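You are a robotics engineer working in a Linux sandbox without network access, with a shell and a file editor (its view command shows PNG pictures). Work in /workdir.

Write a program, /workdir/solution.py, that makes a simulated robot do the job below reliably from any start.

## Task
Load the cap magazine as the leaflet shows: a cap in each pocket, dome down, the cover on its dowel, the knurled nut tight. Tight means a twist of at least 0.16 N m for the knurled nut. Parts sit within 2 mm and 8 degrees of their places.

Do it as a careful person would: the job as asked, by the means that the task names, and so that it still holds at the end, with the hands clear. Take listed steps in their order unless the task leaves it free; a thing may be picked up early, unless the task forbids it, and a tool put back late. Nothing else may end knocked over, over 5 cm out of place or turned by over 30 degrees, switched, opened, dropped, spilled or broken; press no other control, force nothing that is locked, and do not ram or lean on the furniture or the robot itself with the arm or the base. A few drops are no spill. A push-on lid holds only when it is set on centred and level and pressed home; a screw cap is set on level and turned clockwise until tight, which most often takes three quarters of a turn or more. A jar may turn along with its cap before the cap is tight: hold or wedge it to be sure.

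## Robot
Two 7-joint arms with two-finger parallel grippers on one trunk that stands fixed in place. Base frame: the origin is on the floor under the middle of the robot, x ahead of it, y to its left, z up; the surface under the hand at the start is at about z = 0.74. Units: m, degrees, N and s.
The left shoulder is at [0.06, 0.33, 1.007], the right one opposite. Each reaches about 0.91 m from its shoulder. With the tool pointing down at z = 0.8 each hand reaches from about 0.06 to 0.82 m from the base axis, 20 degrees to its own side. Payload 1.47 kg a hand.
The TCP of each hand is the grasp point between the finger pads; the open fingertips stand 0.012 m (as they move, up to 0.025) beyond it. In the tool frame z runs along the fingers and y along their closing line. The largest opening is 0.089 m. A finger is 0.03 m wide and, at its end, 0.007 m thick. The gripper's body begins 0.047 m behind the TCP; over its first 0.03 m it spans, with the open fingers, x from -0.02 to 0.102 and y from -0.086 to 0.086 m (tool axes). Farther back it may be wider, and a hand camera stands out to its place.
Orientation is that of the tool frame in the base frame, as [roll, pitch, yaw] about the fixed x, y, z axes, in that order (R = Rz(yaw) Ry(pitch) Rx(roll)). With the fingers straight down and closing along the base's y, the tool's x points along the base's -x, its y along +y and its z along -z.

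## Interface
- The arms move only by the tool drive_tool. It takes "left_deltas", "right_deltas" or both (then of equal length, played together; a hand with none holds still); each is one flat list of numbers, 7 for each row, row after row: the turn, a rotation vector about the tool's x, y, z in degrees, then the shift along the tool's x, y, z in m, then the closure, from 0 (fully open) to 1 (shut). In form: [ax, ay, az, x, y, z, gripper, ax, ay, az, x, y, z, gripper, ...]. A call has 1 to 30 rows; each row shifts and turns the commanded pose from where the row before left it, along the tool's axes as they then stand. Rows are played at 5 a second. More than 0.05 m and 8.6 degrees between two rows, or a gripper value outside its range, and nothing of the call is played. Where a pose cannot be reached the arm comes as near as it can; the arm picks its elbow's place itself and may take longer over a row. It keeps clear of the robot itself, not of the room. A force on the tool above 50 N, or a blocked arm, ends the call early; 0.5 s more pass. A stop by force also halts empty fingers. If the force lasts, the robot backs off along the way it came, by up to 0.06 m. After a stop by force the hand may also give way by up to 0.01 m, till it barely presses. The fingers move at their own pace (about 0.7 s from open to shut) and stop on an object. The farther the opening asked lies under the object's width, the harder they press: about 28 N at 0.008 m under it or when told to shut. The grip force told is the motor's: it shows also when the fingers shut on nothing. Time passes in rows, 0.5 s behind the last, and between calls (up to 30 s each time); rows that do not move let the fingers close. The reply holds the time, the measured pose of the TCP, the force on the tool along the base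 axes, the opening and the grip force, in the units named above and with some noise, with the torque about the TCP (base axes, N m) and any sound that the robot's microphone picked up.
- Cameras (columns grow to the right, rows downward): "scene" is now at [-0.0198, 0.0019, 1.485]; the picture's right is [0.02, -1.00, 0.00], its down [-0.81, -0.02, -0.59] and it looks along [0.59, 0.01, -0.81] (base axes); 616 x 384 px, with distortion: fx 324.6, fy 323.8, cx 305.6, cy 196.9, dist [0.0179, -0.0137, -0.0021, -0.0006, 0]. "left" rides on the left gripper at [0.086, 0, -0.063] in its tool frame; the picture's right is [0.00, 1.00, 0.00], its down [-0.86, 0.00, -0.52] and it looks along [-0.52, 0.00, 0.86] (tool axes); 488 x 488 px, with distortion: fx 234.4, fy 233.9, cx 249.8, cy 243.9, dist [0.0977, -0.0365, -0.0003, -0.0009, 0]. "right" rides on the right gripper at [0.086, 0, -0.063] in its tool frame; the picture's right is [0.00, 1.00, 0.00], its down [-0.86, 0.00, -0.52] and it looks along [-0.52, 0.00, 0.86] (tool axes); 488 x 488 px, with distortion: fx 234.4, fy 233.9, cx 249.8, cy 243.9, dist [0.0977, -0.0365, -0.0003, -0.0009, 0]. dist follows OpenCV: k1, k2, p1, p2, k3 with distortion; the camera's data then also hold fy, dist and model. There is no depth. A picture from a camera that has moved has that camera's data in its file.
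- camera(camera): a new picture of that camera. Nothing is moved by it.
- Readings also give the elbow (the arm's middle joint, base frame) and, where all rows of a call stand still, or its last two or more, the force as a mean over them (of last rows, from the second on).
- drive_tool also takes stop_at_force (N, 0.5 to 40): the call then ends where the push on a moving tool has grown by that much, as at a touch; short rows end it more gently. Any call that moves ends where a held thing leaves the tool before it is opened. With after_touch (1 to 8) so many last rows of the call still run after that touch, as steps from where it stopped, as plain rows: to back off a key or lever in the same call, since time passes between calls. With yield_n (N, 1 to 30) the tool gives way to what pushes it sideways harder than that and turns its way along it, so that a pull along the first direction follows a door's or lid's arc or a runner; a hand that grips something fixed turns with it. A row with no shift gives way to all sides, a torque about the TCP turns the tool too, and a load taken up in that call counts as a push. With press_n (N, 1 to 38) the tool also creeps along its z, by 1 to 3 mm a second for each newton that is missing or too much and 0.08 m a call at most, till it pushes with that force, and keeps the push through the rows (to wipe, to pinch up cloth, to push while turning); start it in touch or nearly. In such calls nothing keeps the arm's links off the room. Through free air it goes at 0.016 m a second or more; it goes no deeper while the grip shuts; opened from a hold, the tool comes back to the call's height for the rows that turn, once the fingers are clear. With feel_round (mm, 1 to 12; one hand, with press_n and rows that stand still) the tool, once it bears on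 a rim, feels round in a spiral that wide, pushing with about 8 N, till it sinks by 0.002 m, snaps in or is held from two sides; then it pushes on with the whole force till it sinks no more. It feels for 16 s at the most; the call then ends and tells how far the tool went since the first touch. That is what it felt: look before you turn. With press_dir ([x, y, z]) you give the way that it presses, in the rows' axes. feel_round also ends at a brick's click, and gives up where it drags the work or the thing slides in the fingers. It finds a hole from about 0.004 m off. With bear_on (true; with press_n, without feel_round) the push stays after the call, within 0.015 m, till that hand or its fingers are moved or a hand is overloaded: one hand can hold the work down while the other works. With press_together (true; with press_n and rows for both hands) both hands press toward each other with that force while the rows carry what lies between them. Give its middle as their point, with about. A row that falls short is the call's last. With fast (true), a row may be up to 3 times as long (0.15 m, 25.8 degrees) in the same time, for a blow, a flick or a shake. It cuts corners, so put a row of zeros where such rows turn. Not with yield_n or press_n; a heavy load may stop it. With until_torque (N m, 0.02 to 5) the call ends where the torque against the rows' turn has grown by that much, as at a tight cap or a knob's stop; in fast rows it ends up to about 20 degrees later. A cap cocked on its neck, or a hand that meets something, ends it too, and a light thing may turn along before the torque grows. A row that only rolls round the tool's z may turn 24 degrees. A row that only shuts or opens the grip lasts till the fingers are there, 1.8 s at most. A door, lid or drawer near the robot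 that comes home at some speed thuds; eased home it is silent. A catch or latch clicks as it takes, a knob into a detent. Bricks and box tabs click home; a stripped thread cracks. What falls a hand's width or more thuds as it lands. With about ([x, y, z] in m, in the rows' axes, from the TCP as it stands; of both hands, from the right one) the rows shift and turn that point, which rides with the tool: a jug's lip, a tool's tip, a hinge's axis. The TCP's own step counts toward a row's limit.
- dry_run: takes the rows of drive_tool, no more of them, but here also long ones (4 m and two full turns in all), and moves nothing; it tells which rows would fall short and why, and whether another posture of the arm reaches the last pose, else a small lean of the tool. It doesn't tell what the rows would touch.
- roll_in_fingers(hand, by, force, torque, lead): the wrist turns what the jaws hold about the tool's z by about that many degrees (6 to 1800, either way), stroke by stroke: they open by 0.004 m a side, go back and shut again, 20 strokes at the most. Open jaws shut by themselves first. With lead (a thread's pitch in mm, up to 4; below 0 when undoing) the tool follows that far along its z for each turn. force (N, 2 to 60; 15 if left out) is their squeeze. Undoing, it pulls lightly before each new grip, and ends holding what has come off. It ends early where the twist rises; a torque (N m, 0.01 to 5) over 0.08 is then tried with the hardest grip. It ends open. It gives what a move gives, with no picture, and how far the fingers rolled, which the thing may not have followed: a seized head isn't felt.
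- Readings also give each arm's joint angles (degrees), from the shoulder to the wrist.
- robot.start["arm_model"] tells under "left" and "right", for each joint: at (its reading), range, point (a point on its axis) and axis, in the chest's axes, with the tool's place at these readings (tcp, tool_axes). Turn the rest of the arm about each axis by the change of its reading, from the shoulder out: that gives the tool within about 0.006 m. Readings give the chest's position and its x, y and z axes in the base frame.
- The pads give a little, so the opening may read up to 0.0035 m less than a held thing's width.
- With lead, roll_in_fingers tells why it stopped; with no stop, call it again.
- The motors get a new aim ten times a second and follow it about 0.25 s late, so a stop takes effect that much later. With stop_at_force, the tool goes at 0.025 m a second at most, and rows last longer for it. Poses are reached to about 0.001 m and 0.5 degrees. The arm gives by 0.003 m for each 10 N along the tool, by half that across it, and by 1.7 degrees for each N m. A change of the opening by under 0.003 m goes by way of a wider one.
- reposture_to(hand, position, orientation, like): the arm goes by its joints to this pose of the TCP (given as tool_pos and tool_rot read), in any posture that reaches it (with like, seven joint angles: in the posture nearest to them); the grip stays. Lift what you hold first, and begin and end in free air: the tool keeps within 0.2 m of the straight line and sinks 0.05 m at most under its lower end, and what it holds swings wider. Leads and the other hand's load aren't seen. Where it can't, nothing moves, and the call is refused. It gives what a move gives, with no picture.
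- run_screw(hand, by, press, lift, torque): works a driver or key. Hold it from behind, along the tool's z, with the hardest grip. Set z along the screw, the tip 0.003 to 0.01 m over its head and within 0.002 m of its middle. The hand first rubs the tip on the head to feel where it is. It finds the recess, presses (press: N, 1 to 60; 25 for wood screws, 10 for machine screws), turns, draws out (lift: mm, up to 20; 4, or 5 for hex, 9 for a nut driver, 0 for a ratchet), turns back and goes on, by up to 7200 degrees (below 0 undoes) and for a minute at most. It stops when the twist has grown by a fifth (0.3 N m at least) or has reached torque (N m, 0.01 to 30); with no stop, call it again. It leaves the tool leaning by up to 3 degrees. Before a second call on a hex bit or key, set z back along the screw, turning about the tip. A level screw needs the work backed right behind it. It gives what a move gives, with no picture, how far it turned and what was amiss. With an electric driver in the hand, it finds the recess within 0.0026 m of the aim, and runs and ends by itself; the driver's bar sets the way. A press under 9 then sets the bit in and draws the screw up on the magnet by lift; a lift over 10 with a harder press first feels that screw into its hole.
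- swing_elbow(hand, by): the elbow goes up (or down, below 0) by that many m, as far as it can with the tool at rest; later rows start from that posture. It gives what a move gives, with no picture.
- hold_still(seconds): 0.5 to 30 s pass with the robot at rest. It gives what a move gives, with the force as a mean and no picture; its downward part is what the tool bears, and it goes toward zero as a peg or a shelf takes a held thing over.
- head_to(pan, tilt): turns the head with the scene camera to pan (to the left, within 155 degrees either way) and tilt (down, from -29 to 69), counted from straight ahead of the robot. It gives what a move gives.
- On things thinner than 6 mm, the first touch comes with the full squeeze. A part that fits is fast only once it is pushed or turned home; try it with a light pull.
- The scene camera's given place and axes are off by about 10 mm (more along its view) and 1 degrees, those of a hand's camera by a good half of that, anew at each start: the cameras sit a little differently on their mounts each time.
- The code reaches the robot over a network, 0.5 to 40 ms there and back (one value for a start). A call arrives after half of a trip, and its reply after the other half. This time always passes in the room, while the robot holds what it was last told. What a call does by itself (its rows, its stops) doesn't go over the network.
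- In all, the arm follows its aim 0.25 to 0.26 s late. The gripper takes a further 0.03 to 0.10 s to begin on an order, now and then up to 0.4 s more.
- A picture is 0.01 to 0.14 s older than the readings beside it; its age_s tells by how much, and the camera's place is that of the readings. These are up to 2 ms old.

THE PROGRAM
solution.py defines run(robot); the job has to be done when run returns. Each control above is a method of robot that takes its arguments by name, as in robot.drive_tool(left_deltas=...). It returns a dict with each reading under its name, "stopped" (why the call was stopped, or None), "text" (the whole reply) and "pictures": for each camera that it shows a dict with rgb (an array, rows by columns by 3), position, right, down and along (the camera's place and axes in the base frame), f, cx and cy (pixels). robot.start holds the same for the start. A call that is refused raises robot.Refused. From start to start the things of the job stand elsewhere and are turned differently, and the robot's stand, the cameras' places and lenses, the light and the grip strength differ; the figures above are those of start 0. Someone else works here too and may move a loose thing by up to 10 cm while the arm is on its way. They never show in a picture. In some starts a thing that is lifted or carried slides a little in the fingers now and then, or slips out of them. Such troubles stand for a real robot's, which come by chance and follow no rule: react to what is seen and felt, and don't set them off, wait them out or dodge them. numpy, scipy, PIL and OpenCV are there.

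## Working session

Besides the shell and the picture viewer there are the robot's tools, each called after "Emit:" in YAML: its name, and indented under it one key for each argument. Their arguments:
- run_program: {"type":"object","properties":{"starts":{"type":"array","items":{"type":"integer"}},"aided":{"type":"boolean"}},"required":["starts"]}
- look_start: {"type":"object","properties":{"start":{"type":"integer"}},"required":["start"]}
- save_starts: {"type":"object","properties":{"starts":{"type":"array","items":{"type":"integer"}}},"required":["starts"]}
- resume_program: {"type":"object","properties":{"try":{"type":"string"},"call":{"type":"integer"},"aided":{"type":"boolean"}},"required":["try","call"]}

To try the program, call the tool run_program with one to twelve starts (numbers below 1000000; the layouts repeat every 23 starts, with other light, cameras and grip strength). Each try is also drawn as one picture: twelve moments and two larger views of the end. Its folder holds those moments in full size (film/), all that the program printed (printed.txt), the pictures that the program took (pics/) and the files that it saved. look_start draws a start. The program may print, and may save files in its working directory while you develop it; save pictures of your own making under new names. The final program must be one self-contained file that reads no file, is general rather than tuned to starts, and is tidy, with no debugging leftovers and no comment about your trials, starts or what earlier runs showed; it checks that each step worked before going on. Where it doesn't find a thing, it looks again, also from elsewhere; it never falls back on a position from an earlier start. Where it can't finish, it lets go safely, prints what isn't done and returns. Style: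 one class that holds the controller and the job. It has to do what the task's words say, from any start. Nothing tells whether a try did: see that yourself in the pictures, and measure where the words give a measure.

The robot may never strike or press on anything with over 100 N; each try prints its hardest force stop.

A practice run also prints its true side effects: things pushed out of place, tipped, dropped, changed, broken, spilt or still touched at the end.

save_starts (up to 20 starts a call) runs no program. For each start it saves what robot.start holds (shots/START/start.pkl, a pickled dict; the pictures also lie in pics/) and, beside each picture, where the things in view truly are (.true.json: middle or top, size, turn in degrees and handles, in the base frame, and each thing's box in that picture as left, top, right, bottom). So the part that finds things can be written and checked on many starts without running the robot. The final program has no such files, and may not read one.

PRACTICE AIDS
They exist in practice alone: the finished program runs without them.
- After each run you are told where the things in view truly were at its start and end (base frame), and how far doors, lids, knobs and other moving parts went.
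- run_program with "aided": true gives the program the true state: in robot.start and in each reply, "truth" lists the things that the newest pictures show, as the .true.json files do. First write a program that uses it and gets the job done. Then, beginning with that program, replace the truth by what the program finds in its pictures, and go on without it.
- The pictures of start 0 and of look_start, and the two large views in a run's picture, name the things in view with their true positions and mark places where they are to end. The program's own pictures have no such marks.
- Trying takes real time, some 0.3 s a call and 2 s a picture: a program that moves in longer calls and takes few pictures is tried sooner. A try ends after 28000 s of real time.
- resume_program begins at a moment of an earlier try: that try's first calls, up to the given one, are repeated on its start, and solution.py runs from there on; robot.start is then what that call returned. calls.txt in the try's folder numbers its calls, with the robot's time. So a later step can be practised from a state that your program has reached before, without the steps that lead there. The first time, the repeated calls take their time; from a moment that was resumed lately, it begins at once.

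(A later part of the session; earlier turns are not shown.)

View /workdir/tmp/o.png

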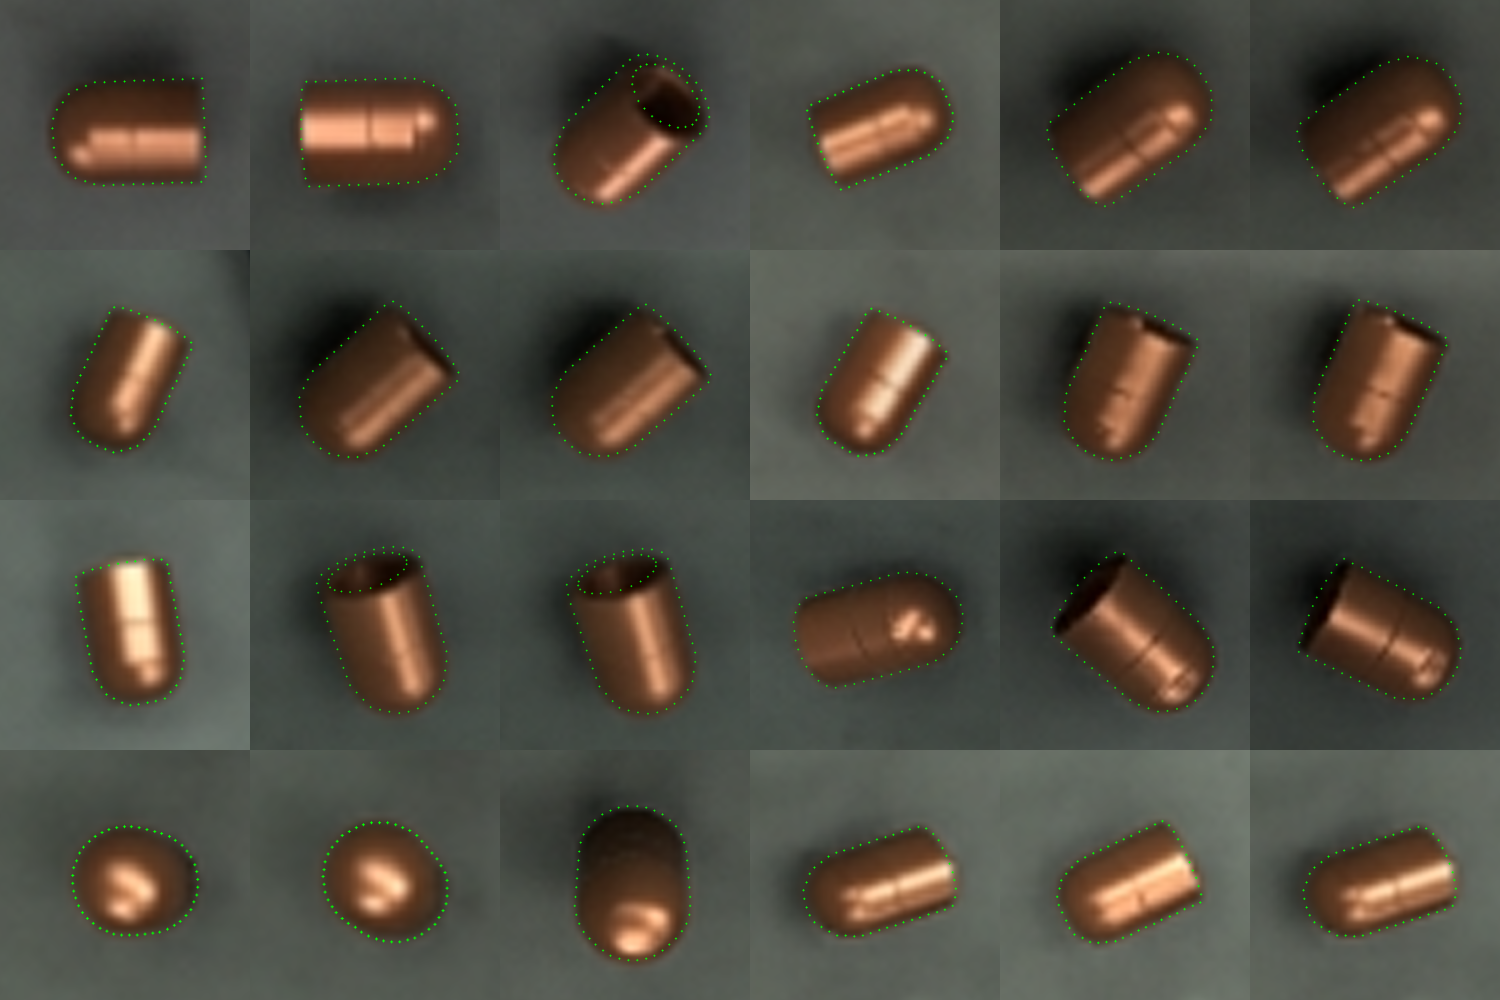

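```bash
cd /workdir; ls; wc -l src/*.py tail.py; cat src/1_head.py src/2_see.py
```

```text
core.py
pics
runs
shots
solution.py
src
start0
tail.py
tmp
  406 src/1_head.py
  306 src/2_see.py
  244 src/3_parts.py
  159 src/4_plan.py
  257 src/5_job.py
  136 tail.py
 1508 total
"""Loads the cap magazine: the rotor, eight caps, the cover and the knurled nut.

Poses are 4 x 4 matrices in the robot's base frame. A part's frame has its origin in the middle
of its underside and z along its axis; the magazine's frame stands on the bench under the
spindle, with x toward the dowel. The tool's attitude is told by its heading (the side that its
camera is on) and its tilt (the fingers swung out toward that side).
"""
from functools import lru_cache, partial
from itertools import product
from types import SimpleNamespace as Record

import cv2
import numpy as np
from scipy.ndimage import binary_fill_holes, gaussian_filter1d, map_coordinates
from scipy.optimize import least_squares
from scipy.spatial.transform import Rotation

HANDS = ('left', 'right')
SIDE = {'left': 1, 'right': -1}
DOWN = np.diag([1.0, -1.0, -1.0])
CAMERA_MOUNT = np.array([0.0861, 0.0, -0.0632])
FULL_OPENING = 0.0889
FINGER_HALF = 0.015
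FINGER_GAP = 0.0012
GRIP_TILTS = np.radians([-25, -12, 0, 12, 22, 32, 45, 55, 65])
BENCH_GUESS = 0.74

# The magazine: heights over the bench, and places in its own frame.
PLATE_MIDDLE, PLATE_HALF, PLATE_TOP = np.array([0.0077, 0.0]), np.array([0.0776, 0.085]), 0.0103
DISH_RADIUS, DISH_RIM, DISH_FLOOR = 0.0556, 0.0419, 0.0336
SPINDLE_TOP, DOWEL_TOP, DOWEL_AT = 0.090, 0.076, 0.0635
DISC_RADIUS, DISC_TOP = 0.0505, 0.014
POCKET_AT, POCKET_RADIUS, PIN_AT = 0.0393, 0.0085, 0.022
POCKET_ANGLES = np.radians(22.5 + 45 * np.arange(8))
SEAT_HEIGHTS = {'rotor': DISH_FLOOR, 'cover': DISH_FLOOR + 0.030, 'nut': DISH_FLOOR + 0.046}
TRAY_TOP, LEAFLET_LEAN = 0.014, np.radians(26)
THREAD_PITCH, NUT_TORQUE = 1.25, 0.3

# The leaflet's steps, each with the places that it fills; the pockets go by number.
STEPS = (('rotor',), (7, 0, 1, 6), (2, 3, 4, 5), ('cover',), ('nut',))

# rings: (radius, height) of the outline; band and width: the stretch that the fingers grip;
# floor: how low they may reach when the part is put in.
PARTS = {
    'rotor': Record(rings=((0.0505, 0), (0.0505, 0.014), (0.014, 0.030)), middle=0.012, round=False,
                    band=(0.014, 0.030), width=0.028, floor=0.017),
    'cap': Record(rings=((0.0035, 0), (0.0065, 0.0025), (0.008, 0.0065), (0.008, 0.015), (0.008, 0.023)),
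                  middle=0.012, round=True, band=(0.0065, 0.023), width=0.016, floor=0.013),
    'cover': Record(rings=((0.055, 0), (0.055, 0.004), (0.017, 0.016)), middle=0.009, round=False,
                    band=(0.004, 0.016), width=0.034, floor=0.0062),
    'nut': Record(rings=((0.008, 0), (0.015, 0.006), (0.015, 0.018)), middle=0.010, round=True,
                  band=(0.006, 0.018), width=0.030, floor=0.005),
}


class MagazineLoader:
    def __init__(self, robot):
        self.robot = robot
        self.now = dict(robot.start)
        self.closure = dict.fromkeys(HANDS, 0.0)
        self.bias = {hand: np.zeros(3) for hand in HANDS}
        self.arm_offset = {hand: np.zeros(3) for hand in HANDS}
        self.mount_error = {camera: np.zeros(6) for camera in (*HANDS, 'scene')}
        self.bench_colour = {}
        self.parked = set()
        self.magazine = None
        self.tray = None
        self.leaflet = None
        self.loose = {}
        self.numbered = 0
        self.seated = {}
        self.held = None
        self.stock_taken = False
        self.caps_counted = False
        self.nut_tight = False

    # ------------------------------------------------------------------ geometry

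    @staticmethod
    def pose(position=(0, 0, 0), turn=0.0, axes=None):
        pose = np.eye(4)
        cos, sin = np.cos(turn), np.sin(turn)
        pose[:3, :3] = [[cos, -sin, 0], [sin, cos, 0], [0, 0, 1]] if axes is None else axes
        pose[:3, 3] = position
        return pose

    @staticmethod
    def carry(pose, points):
        return np.asarray(points) @ pose[:3, :3].T + pose[:3, 3]

    @staticmethod
    def wrap(angle):
        return (angle + np.pi) % (2 * np.pi) - np.pi

    @staticmethod
    def turn_of(pose):
        return np.arctan2(pose[1, 0], pose[0, 0])

    @staticmethod
    def shifted(pose, shift):
        pose = pose.copy()
        pose[:3, 3] += shift
        return pose

    def raised(self, pose, rise):
        return self.shifted(pose, [0, 0, rise])

    def swung(self, pose, rotation, height):
        """The pose turned by a rotation vector, about the point that high on its own axis."""
        axes = cv2.Rodrigues(np.array(rotation, float))[0] @ pose[:3, :3]
        return self.pose(pose[:3, 3] + height * (pose[:3, 2] - axes[:, 2]), axes=axes)

    def aligned(self, pose, axis, height):
        """The pose swung the short way till its own axis lies along the given one."""
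        about = np.cross(pose[:3, 2], axis)
        sine = np.linalg.norm(about)
        return self.swung(pose, about / (sine + 1e-12) * np.arctan2(sine, pose[:3, 2] @ axis), height)

    @staticmethod
    def lean_of(pose):
        """How far a part's axis is off the vertical, and toward which side."""
        x, y, z = pose[:3, 2]
        return np.arctan2(np.hypot(x, y), z), np.arctan2(y, x) if np.hypot(x, y) > 0.02 else 0.0

    @staticmethod
    def attitude(heading, tilt=0.0, bank=0.0):
        return Rotation.from_euler('ZYX', [heading, -tilt, bank]).as_matrix() @ DOWN

    @staticmethod
    def angles_of(tool):
        return Rotation.from_matrix(tool[:3, :3] @ DOWN).as_euler('ZYX') * [1, -1, 1]

    @staticmethod
    def ring(radius, height, count, middle=(0, 0)):
        angle = (np.arange(count) + 0.5) * 2 * np.pi / count
        return np.stack([middle[0] + radius * np.cos(angle), middle[1] + radius * np.sin(angle),
                         np.full(count, height)], 1)

    @staticmethod
    def tip_length(opening):
        """How far the fingertips stand beyond the TCP; the fingers swing on 55 mm links."""
        return np.sqrt(0.055 ** 2 - (opening / 2 - 0.009) ** 2) - 0.030

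    def gripper_boxes(self, opening):
        """Camera, palm, body, wrist and fingers as boxes (lower and upper corner) in the tool frame."""
        inner, tip = opening / 2, self.tip_length(opening)
        boxes = [((0.068, -0.02, -0.085), (0.102, 0.02, -0.047)),
                 ((-0.02, -0.06, -0.077), (0.02, 0.06, -0.047)),
                 ((-0.056, -0.062, -0.15), (0.042, 0.062, -0.083)),
                 ((-0.06, -0.08, -0.32), (0.06, 0.08, -0.16))]
        for thickness, half, far, near in ((0.0065, FINGER_HALF, 0.0, 0.013), (0.012, FINGER_HALF, 0.013, 0.04),
                                           (0.02, 0.018, 0.04, 0.05), (0.044, 0.02, 0.05, 0.07)):
            boxes.append(((-half, inner, tip - near), (half, inner + thickness, tip - far)))
            boxes.append(((-half, -inner - thickness, tip - near), (half, -inner, tip - far)))
        return np.array(boxes)

    @lru_cache(maxsize=32)
    def gripper_points(self, opening):
        points = []
        for low, high in self.gripper_boxes(opening):
            step = 0.008 if high[2] > -0.02 else 0.011 if high[2] > -0.1 else 0.02
            counts = np.ceil((high - low) / step).astype(int) + 1
            grid = np.stack(np.meshgrid(*map(np.linspace, low, high, counts)), -1).reshape(-1, 3)
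            points.append(grid[((grid == low) | (grid == high)).any(1)])
        return np.vstack(points)

    @staticmethod
    def circles(kind):
        """A part's outline as circles: radius, height and middle."""
        circles = [(radius, height, (0, 0)) for radius, height in PARTS[kind].rings]
        return circles + [(0.011, 0.0045, (DOWEL_AT, 0))] * (kind == 'cover')

    @lru_cache(maxsize=4)
    def part_points(self, kind):
        return np.vstack([self.ring(radius, height, 24, middle) for radius, height, middle in self.circles(kind)])

    def outline(self, thing):
        return self.carry(thing.pose, self.part_points(thing.kind))

    def middle_of(self, thing):
        return self.carry(thing.pose, [0, 0, PARTS[thing.kind].middle])

    @property
    def bench(self):
        return self.magazine[2, 3]

    @staticmethod
    def kind_for(place):
        return place if place in PARTS else 'cap'

    def seat(self, place):
        if place in SEAT_HEIGHTS:
            return self.raised(self.magazine, SEAT_HEIGHTS[place])
        angle = POCKET_ANGLES[place]
        return self.magazine @ self.pose([POCKET_AT * np.cos(angle), POCKET_AT * np.sin(angle), DISH_FLOOR])

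    # ------------------------------------------------------------------ what is in the way

    def obstacles(self, ignore=None, loose=True):
        """Upright blocks with rounded corners: x, y, turn, half length, half width, radius, top."""
        fixed = [(*PLATE_MIDDLE, *PLATE_HALF, 0, PLATE_TOP), (0, 0, 0, 0, DISH_RADIUS, DISH_RIM),
                 (0, 0, 0, 0, 0.005, SPINDLE_TOP), (0.05, 0, 0.014, 0.006, 0.012, DISH_RIM),
                 (DOWEL_AT, 0, 0, 0, 0.007, 0.065), (DOWEL_AT, 0, 0, 0, 0.004, DOWEL_TOP)]
        fixed += [(*PLATE_MIDDLE + (PLATE_HALF - 0.01) * corner, 0, 0, 0.007, 0.017)
                  for corner in product((1, -1), repeat=2)]
        blocks = [(*self.carry(self.magazine, [x, y, 0])[:2], self.turn_of(self.magazine), *size, self.bench + top)
                  for x, y, *size, top in fixed]
        if self.tray is not None:
            blocks.append((*self.tray.pose[:2, 3], self.turn_of(self.tray.pose), *self.tray.half, 0,
                           self.bench + TRAY_TOP))
        for thing in [*self.seated.values(), *(self.loose.values() if loose else ())]:
            if thing is not ignore:
                slope = np.hypot(*thing.pose[:2, 2])
                for radius, height, middle in self.circles(thing.kind):
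                    x, y, z = self.carry(thing.pose, [*middle, height])
                    blocks.append((x, y, 0, 0, 0, radius, z + radius * slope))
        return np.array(blocks)

    @staticmethod
    def beside(blocks, points):
        """Seen from above, how far each point is outside each block."""
        x, y, turn, length, width, radius, _ = blocks.T[..., None]
        x, y, cos, sin = points[:, 0] - x, points[:, 1] - y, np.cos(turn), np.sin(turn)
        return np.hypot(np.maximum(np.abs(x * cos + y * sin) - length, 0),
                        np.maximum(np.abs(y * cos - x * sin) - width, 0)) - radius

    def ground(self, blocks, points):
        """The height of whatever lies under each point."""
        return np.where(self.beside(blocks, points) <= 0, blocks[:, 6:], self.bench).max(0)

    def footing(self, thing):
        """The height of what a part lies on or is sunk in."""
        around = self.middle_of(thing) + self.ring(PARTS[thing.kind].width / 2 + 0.002, 0, 15)
        return np.median(self.ground(self.obstacles(thing), around))

    def clearance(self, blocks, points):
        """The least distance from the points to the blocks and the leaflet, told up to 0.02 m."""
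        least = 0.02
        if self.leaflet is not None:
            behind, aside, height = self.carry(np.linalg.inv(self.leaflet.pose), points).T
            before = height * np.sin(LEAFLET_LEAN) - behind * np.cos(LEAFLET_LEAN)
            least = min(least, np.maximum(before, np.abs(aside) - self.leaflet.half).min() - 0.005)
        points = points[points[:, 2] < blocks[:, 6].max() + 0.02]
        if len(points):
            middle = points.mean(0, keepdims=True)
            blocks = blocks[self.beside(blocks, middle)[:, 0] < np.hypot(*(points - middle)[:, :2].T).max() + 0.02]
            least = np.maximum(self.beside(blocks, points), points[:, 2] - blocks[:, 6:]).min(initial=least)
        return least

    def clear_above(self, tool, points, blocks):
        """The pose, raised till the hand passes well over the bench and all that stands on it."""
        points = self.carry(tool, points)
        rise = max(0.0, self.bench + 0.035 - points[:, 2].min())
        while tool[2, 3] + rise < self.bench + 0.23 and self.clearance(blocks, points + [0, 0, rise]) < 0.014:
            rise += 0.006
        return self.raised(tool, rise)

    # ------------------------------------------------------------------ the arms

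    def ask(self, control, **arguments):
        reply = getattr(self.robot, control)(**arguments)
        self.now.update(reply)
        return reply

    def tool(self, hand):
        axes = Rotation.from_euler('xyz', self.now[hand + '_tool_rot'], degrees=True).as_matrix()
        return self.pose(self.now[hand + '_tool_pos'] + self.bias[hand], axes=axes)

    def opening(self, hand):
        return self.now[hand + '_gripper_width']

    @staticmethod
    def from_shoulder(hand, point):
        return np.asarray(point) - np.array([0.06, 0.33 * SIDE[hand], 1.007])[:len(point)]

    def bearing(self, hand, point):
        x, y = self.from_shoulder(hand, point[:2])
        return np.arctan2(y, x)

    def distance(self, hand, point):
        return np.linalg.norm(self.from_shoulder(hand, point[:2]))

    def nearer_hand(self, point):
        return min(HANDS, key=lambda hand: self.distance(hand, point) + 0.05 * (hand in self.parked))

    def posture(self, hand, tool):
        """For a pose, with the elbow up: the spare reach, the wrist's bend and the last joint's turn."""
        along = tool[:3, 2]
        hub = forearm = self.from_shoulder(hand, tool[:3, 3] - 0.247 * along)
        for _ in range(5):
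            out = forearm - (forearm @ along) * along
            out /= np.linalg.norm(out) + 1e-9
            wrist = hub - 0.076 * out
            span = np.linalg.norm(wrist)
            slope = np.arcsin(wrist[2] / span) - np.arccos(min(1, (span ** 2 + 0.0347) / (0.7024 * span))) - 0.2225
            forearm = np.array([*np.cos(slope) * wrist[:2] / np.hypot(*wrist[:2]), np.sin(slope)])
        return 0.649 - span, np.arccos(forearm @ along), np.arctan2(out @ tool[:3, 1], out @ tool[:3, 0])

    def within_reach(self, hand, tool, spare=0.02):
        """The pose, drawn toward the shoulder as far as the arm needs."""
        bearing = self.bearing(hand, tool[:3, 3])
        for _ in range(60):
            if self.posture(hand, tool)[0] >= spare:
                break
            tool = self.shifted(tool, [-0.005 * np.cos(bearing), -0.005 * np.sin(bearing), 0])
        return tool

    def between(self, hand, start, end, step, turn=np.radians(7.5)):
        """Poses along a straight move that turns the way the wrist joint allows."""
        angles = []
        for tool in (start, end):
            bearing = self.bearing(hand, tool[:3, 3] - 0.247 * tool[:3, 2])
            heading, tilt, bank = self.angles_of(tool)
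            angles.append(np.array([bearing + self.wrap(heading - bearing), tilt, bank]))
        shift, change = end[:3, 3] - start[:3, 3], angles[1] - angles[0]
        if abs(self.wrap(change[0])) < 0.3:
            change[0] = self.wrap(change[0])
< truncated lines 335-488 >
...        enter, leave = np.minimum(first, second).max(1), np.maximum(first, second).min(1)
                seen &= (enter > np.minimum(leave, 1)) | (leave < 0)
        return seen

    def behind(self, view, pose, points, radius, height):
        """Which points of a frame are hidden by a boss of that size on its axis."""
        origin = self.carry(np.linalg.inv(pose), self.eye(view)[0])
        rise = (height - points[:, 2:]) / (origin[2] - points[:, 2:])
        ways = points + (origin - points) * rise * np.linspace(0, 1, 5)[:, None, None]
        return (np.hypot(ways[..., 0], ways[..., 1]) < radius).any(0) & (points[:, 2] < height)

    def behind_dish(self, view, points, radius=DISH_RADIUS, height=DISH_RIM):
        points = self.carry(np.linalg.inv(self.magazine), points)
        return self.behind(view, self.magazine, points, radius, height) & (np.hypot(*points[:, :2].T) > DISH_RADIUS)

    def from_above(self, view, middle, half, height, cell):
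        """The picture laid on a level plane: colours, where they are valid, and the cells' places."""
        steps = np.arange(-half, half + cell / 2, cell)
        x, y = np.meshgrid(middle[0] + steps, middle[1] + steps, indexing='ij')
        places = np.stack([x, y, np.full_like(x, height)], -1)
        pixels = self.project(view, places.reshape(-1, 3)).reshape(*x.shape, 2).astype(np.float32)
        valid = self.in_view(view, places.reshape(-1, 3), 0.003).reshape(x.shape)
        return cv2.remap(view.colour, pixels[..., 0], pixels[..., 1], cv2.INTER_LINEAR), valid, places

    @staticmethod
    def warmth(colour):
        return (colour[..., 0] - colour[..., 2]) / (colour[..., 0] + colour[..., 2] + 0.3)

    # ------------------------------------------------------------------ fitting outlines

    def normals(self, view, points, tangents):
        step = self.project(view, points + 1e-3 * tangents) - self.project(view, points)
        return np.stack([-step[:, 1], step[:, 0]], 1) / (np.linalg.norm(step, axis=1)[:, None] + 1e-12)

    def circle_edge(self, view, pose, radius, height, count, middle=(0, 0), hole=False):
        """Points on a circle of a part's upper face, and in the picture their normals off the face."""
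        points = self.ring(radius, height, count, middle)
        tangents = np.cross([0, 0, -1 if hole else 1], points - [*middle, height]) / radius
        return points, self.normals(view, self.carry(pose, points), tangents @ pose[:3, :3].T)

    def silhouette(self, view, pose, kind, count=48):
        """Points on the outline of a round part, and their outward normals in the picture."""
        points = np.vstack([self.ring(radius, height, 48) for radius, height in PARTS[kind].rings])
        pixels = self.project(view, self.carry(pose, points))
        hull = cv2.convexHull(pixels.astype(np.float32), returnPoints=False)[:, 0]
        following = np.roll(hull, -1)
        sides = pixels[following] - pixels[hull]
        lengths = np.linalg.norm(sides, axis=1) + 1e-9
        marks = (np.arange(count) + 0.5) * lengths.sum() / count
        side = np.searchsorted(np.cumsum(lengths), marks)
        share = (1 - (np.cumsum(lengths)[side] - marks) / lengths[side])[:, None]
        normals = np.stack([sides[side, 1], -sides[side, 0]], 1) / lengths[side, None]
        normals *= np.sign(((pixels[hull[side]] - pixels.mean(0)) * normals).sum(1))[:, None]
        return points[hull[side]] * (1 - share) + points[following[side]] * share, normals

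    def magazine_edges(self, view, pose):
        origin = self.carry(np.linalg.inv(pose), self.eye(view)[0])
        edges = []
        for out in np.array([[1, 0, 0], [0, 1, 0], [-1, 0, 0], [0, -1, 0]]):
            along, half = np.cross([0, 0, 1], out), np.array([*PLATE_HALF, 0])
            points = [*PLATE_MIDDLE, PLATE_TOP] + half * (out + np.linspace(-0.85, 0.85, 30)[:, None] * along)
            free = ((origin - points) @ out < 0.012) & ~self.behind(view, pose, points, 0.06, DISH_RIM)
            free &= np.hypot(points[:, 0] - 0.085, points[:, 1]) > 0.035
            normals = self.normals(view, self.carry(pose, points), pose[:3, :3] @ along)
            edges.append((points[free], normals[free]))
        points, normals = self.circle_edge(view, pose, DISH_RADIUS, DISH_RIM, 48)
        backdrop = points + (points - origin) * (DISH_RIM - PLATE_TOP) / (origin[2] - DISH_RIM)
        free = (np.abs(backdrop[:, :2] - PLATE_MIDDLE) < PLATE_HALF - 0.004).all(1) & (points[:, 0] < 0.038)
        free &= ((origin - points)[:, :2] * points[:, :2]).sum(1) < 0
        return edges + [(points[free], -normals[free])]

    def rotor_edges(self, view, pose):
        edges = [self.circle_edge(view, pose, DISC_RADIUS, DISC_TOP, 48)]
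        for angle in POCKET_ANGLES:
            middle = POCKET_AT * np.array([np.cos(angle), np.sin(angle)])
            edges.append(self.circle_edge(view, pose, POCKET_RADIUS, DISC_TOP, 16, middle, True))
        free = [~self.behind(view, pose, points, 0.016, 0.031) for points, _ in edges]
        return [(points[keep], normals[keep]) for (points, normals), keep in zip(edges, free)]

    def round_edges(self, kind, view, pose, whole):
        """A cap's or the nut's upper face, or its whole outline; and the bore where that shows."""
        radius, top = PARTS[kind].rings[-1]
        bore = {'cap': 0.0061, 'nut': 0.0044}[kind]
        edges = [self.silhouette(view, pose, kind) if whole else self.circle_edge(view, pose, radius, top, 32)]
        origin = self.carry(np.linalg.inv(pose), self.eye(view)[0])
        if origin[2] > 0.35 * np.linalg.norm(origin):
            edges.append(self.circle_edge(view, pose, bore, top, 24, hole=True))
        elif kind == 'nut' and origin[2] < -0.35 * np.linalg.norm(origin):
            edges.append(self.circle_edge(view, pose, bore, 0, 24))
        return edges

    def edges_of(self, kind, view, pose, whole=False):
        """A thing's visible edges: points in its frame, and normals along which its colour ends."""
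        if kind == 'magazine':
            edges = self.magazine_edges(view, pose)
        elif kind == 'rotor':
            edges = self.rotor_edges(view, pose)
        elif kind == 'cover':
            edges = [self.circle_edge(view, pose, 0.017, 0.016, 48),
                     self.circle_edge(view, pose, 0.0046, 0.016, 16, hole=True),
                     self.circle_edge(view, pose, 0.0095, 0.0045, 24, (DOWEL_AT, 0))]
        else:
            edges = self.round_edges(kind, view, pose, whole)
        points, normals = (np.vstack(column) for column in zip(*edges))
        seen = self.in_view(view, self.carry(pose, points), -0.0008 if kind == 'cap' else 0.001)
        if kind != 'magazine':
            seen &= ~self.behind_dish(view, self.carry(pose, points))
        return points[seen], normals[seen]

    @staticmethod
    def find_edges(image, pixels, normals, reach):
        """How far along each normal the image falls most steeply, and where it does fall."""
        steps = np.arange(-reach - 2, reach + 2.01, 0.5)
        probes = pixels[:, None] + steps[:, None] * normals[:, None]
        values = map_coordinates(image, [probes[..., 1], probes[..., 0]], order=1, mode='nearest')
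        fall = -2 * gaussian_filter1d(values, 1.5, axis=1, order=1)[:, 3:-3]
        best = np.clip(fall.argmax(1), 1, fall.shape[1] - 2)
        before, peak, after = (fall[np.arange(len(best)), best + k] for k in (-1, 0, 1))
        found = (peak >= before) & (peak >= after) & (peak > 0.03)
        return steps[3:-3][best] + 0.25 * (before - after) / np.minimum(before - 2 * peak + after, -1e-9), found

    def fit(self, kind, views, place, spread, reaches, whole=False):
        """Fits a thing's edges to pictures. place(values) gives its pose; the values are expected
        within spread of zero. Gives the values and the share of the edges that were matched."""
        spread = np.array(spread, float)
        values, matched = np.zeros(len(spread)), 0.0
        for reach in reaches:
            pose, marks, expected = place(values), [], 0
            for view in views:
                points, normals = self.edges_of(kind, view, pose, whole)
                if len(points):
                    pixels = self.project(view, self.carry(pose, points))
                    image = view.blue if kind in ('rotor', 'magazine') else view.tinted if whole else view.warm
                    offsets, found = self.find_edges(image, pixels, normals, reach)
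                    targets = (pixels * normals).sum(1) + offsets
                    marks.append((view, points[found], normals[found], targets[found]))
                    expected += len(points)
            if sum(len(mark[1]) for mark in marks) < 8:
                return values, 0.0

            def misfit(scaled):
                pose = place(scaled * spread)
                return np.concatenate([(self.project(view, self.carry(pose, points)) * normals).sum(1) - targets
                                       for view, points, normals, targets in marks])

            def cost(scaled):
                scale = max(0.4, reach / 4)
                errors = misfit(scaled) / scale
                return np.r_[scale * np.sign(errors) * np.sqrt(np.log1p(errors ** 2)), 0.5 * scaled]

            scaled = least_squares(cost, values / spread, max_nfev=20).x
            values, matched = scaled * spread, (np.abs(misfit(scaled)) < 1).sum() / expected
        return values, matched

    # ------------------------------------------------------------------ finding the magazine

    def spot_magazine(self, view, near, within):
        """The magazine's rough pose: a blue plate round a grey dish."""
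        cell = 0.002
        colour, valid, places = self.from_above(view, near, within + 0.12, BENCH_GUESS + PLATE_TOP, cell)
        blue = np.clip(-self.warmth(colour), 0, 0.15) * valid * (self.warmth(colour) > -0.38) * (colour.min(2) < 1.8)
        origin = self.eye(view)[0]
        dish = (near[:2] - origin[:2]) * (DISH_RIM - PLATE_TOP) / (origin[2] - BENCH_GUESS - DISH_RIM)
        x, y = np.mgrid[-60:61, -60:61] * cell
        best, pose = 0.03, None
        for turn in np.radians(np.arange(-44, 45, 2)):
            across = np.maximum(np.abs(x * np.cos(turn) + y * np.sin(turn) - PLATE_MIDDLE[0]) - PLATE_HALF[0],
                                np.abs(y * np.cos(turn) - x * np.sin(turn)) - PLATE_HALF[1])
            grey, around = np.hypot(x - dish[0], y - dish[1]) < 0.06, (across > 0) & (across < 0.02)
            plate = (across < 0) & ~grey
            kernel = plate / plate.sum() - 0.5 * grey / grey.sum() - 0.5 * around / around.sum()
            score = cv2.filter2D(blue.astype(np.float32), -1, kernel.astype(np.float32))[60:-60, 60:-60]
            if score.max() > best:
                best = score.max()
                at = places[60:-60, 60:-60][np.unravel_index(score.argmax(), score.shape)]
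                pose = self.pose([*at[:2], BENCH_GUESS], turn)
        return pose

    def find_magazine(self):
        for pan, tilt in ((0, 52), (20, 48), (-20, 48), (0, 62)):
            self.ask('head_to', pan=pan, tilt=tilt)
            self.magazine = self.spot_magazine(self.look('scene'), np.array([0.55, 0.0]), 0.35)
            if self.magazine is not None:
                return
        raise RuntimeError('the magazine was not found')

    def calibrate(self, hand):
        """Views the magazine from all sides: that gives the camera's true mount, and the magazine's
        pose as this arm has it."""
        def place(values):
            self.mount_error[hand] = values[4:]
            return rough @ self.pose(values[:3], values[3])

        for distance, within in ((0.26, 0.08), (0.33, 0.16), (0.29, 0.12)):
            views = [self.look_at(hand, self.magazine[:3, 3], distance)]
            rough = self.spot_magazine(views[0], self.magazine[:3, 3], within)
            if rough is None:
                continue
            for roll, tilt, short in ((-60, 0, 0.05), (-135, 0, 0.05), (-60, 25, 0.025), (0, -12, 0.085),
                                      (60, 25, 0.025), (135, 0, 0.05), (60, 0, 0.05)):
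                toward = self.pose(rough[:3, 3], self.bearing(hand, rough[:3, 3]) + np.radians(roll))
                views.append(self.look_at(hand, self.carry(toward, [-short, 0, 0]), distance - 0.025, roll, tilt))
            values, matched = self.fit('magazine', views, place, [0.01, 0.01, 0.005, 0.05] + [0.005] * 3 + [0.01] * 3,
                                       (14, 9, 5, 3, 2))
            if matched > 0.6:
                return place(values)
            self.mount_error[hand] = np.zeros(6)
        raise RuntimeError('the magazine could not be measured with the %s camera' % hand)

    def spot_furniture(self, views):
        """Finds the pale things that stay put: the tray and the foot of the leaflet."""
        spindle, cell = self.magazine[:2, 3], 0.003
        votes, tries = 0, 0
        for view in views:
            colour, valid, places = self.from_above(view, spindle, 0.6, self.bench + 0.008, cell)
            votes = votes + valid * (colour.min(2) > 1.35) * (np.abs(self.warmth(colour)) < 0.17)
            tries = tries + valid
        pale = (votes > 0.6 * tries) & (np.linalg.norm(places[..., :2] - spindle, axis=2) > 0.09)
        pale = cv2.morphologyEx(pale.astype(np.uint8), cv2.MORPH_CLOSE, np.ones((3, 3)))
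        count, labels = cv2.connectedComponents(pale)
        for label in range(1, count):
            patch = places[labels == label][:, :2]
            if len(patch) * cell ** 2 < 0.005:
                continue
            middle, size, turn = cv2.minAreaRect(patch.astype(np.float32))
            if max(size) < 0.25 and self.on_bench([*middle, 0]) and min(size) > 0.05:
                self.tray = Record(pose=self.pose([*middle, 0], np.radians(turn)), half=np.array(size) / 2 + cell)
            elif max(size) > 0.3 and abs(middle[1] - spindle[1]) < 0.3 and middle[0] > spindle[0]:
                hull = cv2.convexHull(patch.astype(np.float32))[:, 0]
                sides = [(start, end) for start, end in zip(hull, np.roll(hull, -1, 0))
                         if end[1] - start[1] < -abs(end[0] - start[0])]
                start, end = max(sides, key=lambda side: side[0][1] - side[1][1])
                foot = self.pose([*start, self.bench], np.arctan2(end[0] - start[0], start[1] - end[1]))
                behind, aside, _ = self.carry(np.linalg.inv(foot), np.c_[patch, patch[:, 0] * 0]).T
                ends = np.array([aside[behind < 0.03].min(), aside[behind < 0.03].max()])
                self.leaflet = Record(pose=foot @ self.pose([-cell, ends.mean(), 0]), half=np.ptp(ends) / 2)

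    def survey(self, hand, spots=((0.03, 0.0), (-0.02, 0.27), (-0.24, 0.25)), distance=0.34):
        """Pictures of the hand's half of the bench, from above."""
        return [self.look_at(hand, self.carry(self.magazine, [ahead, aside * SIDE[hand], 0]), distance)
                for ahead, aside in spots]
```

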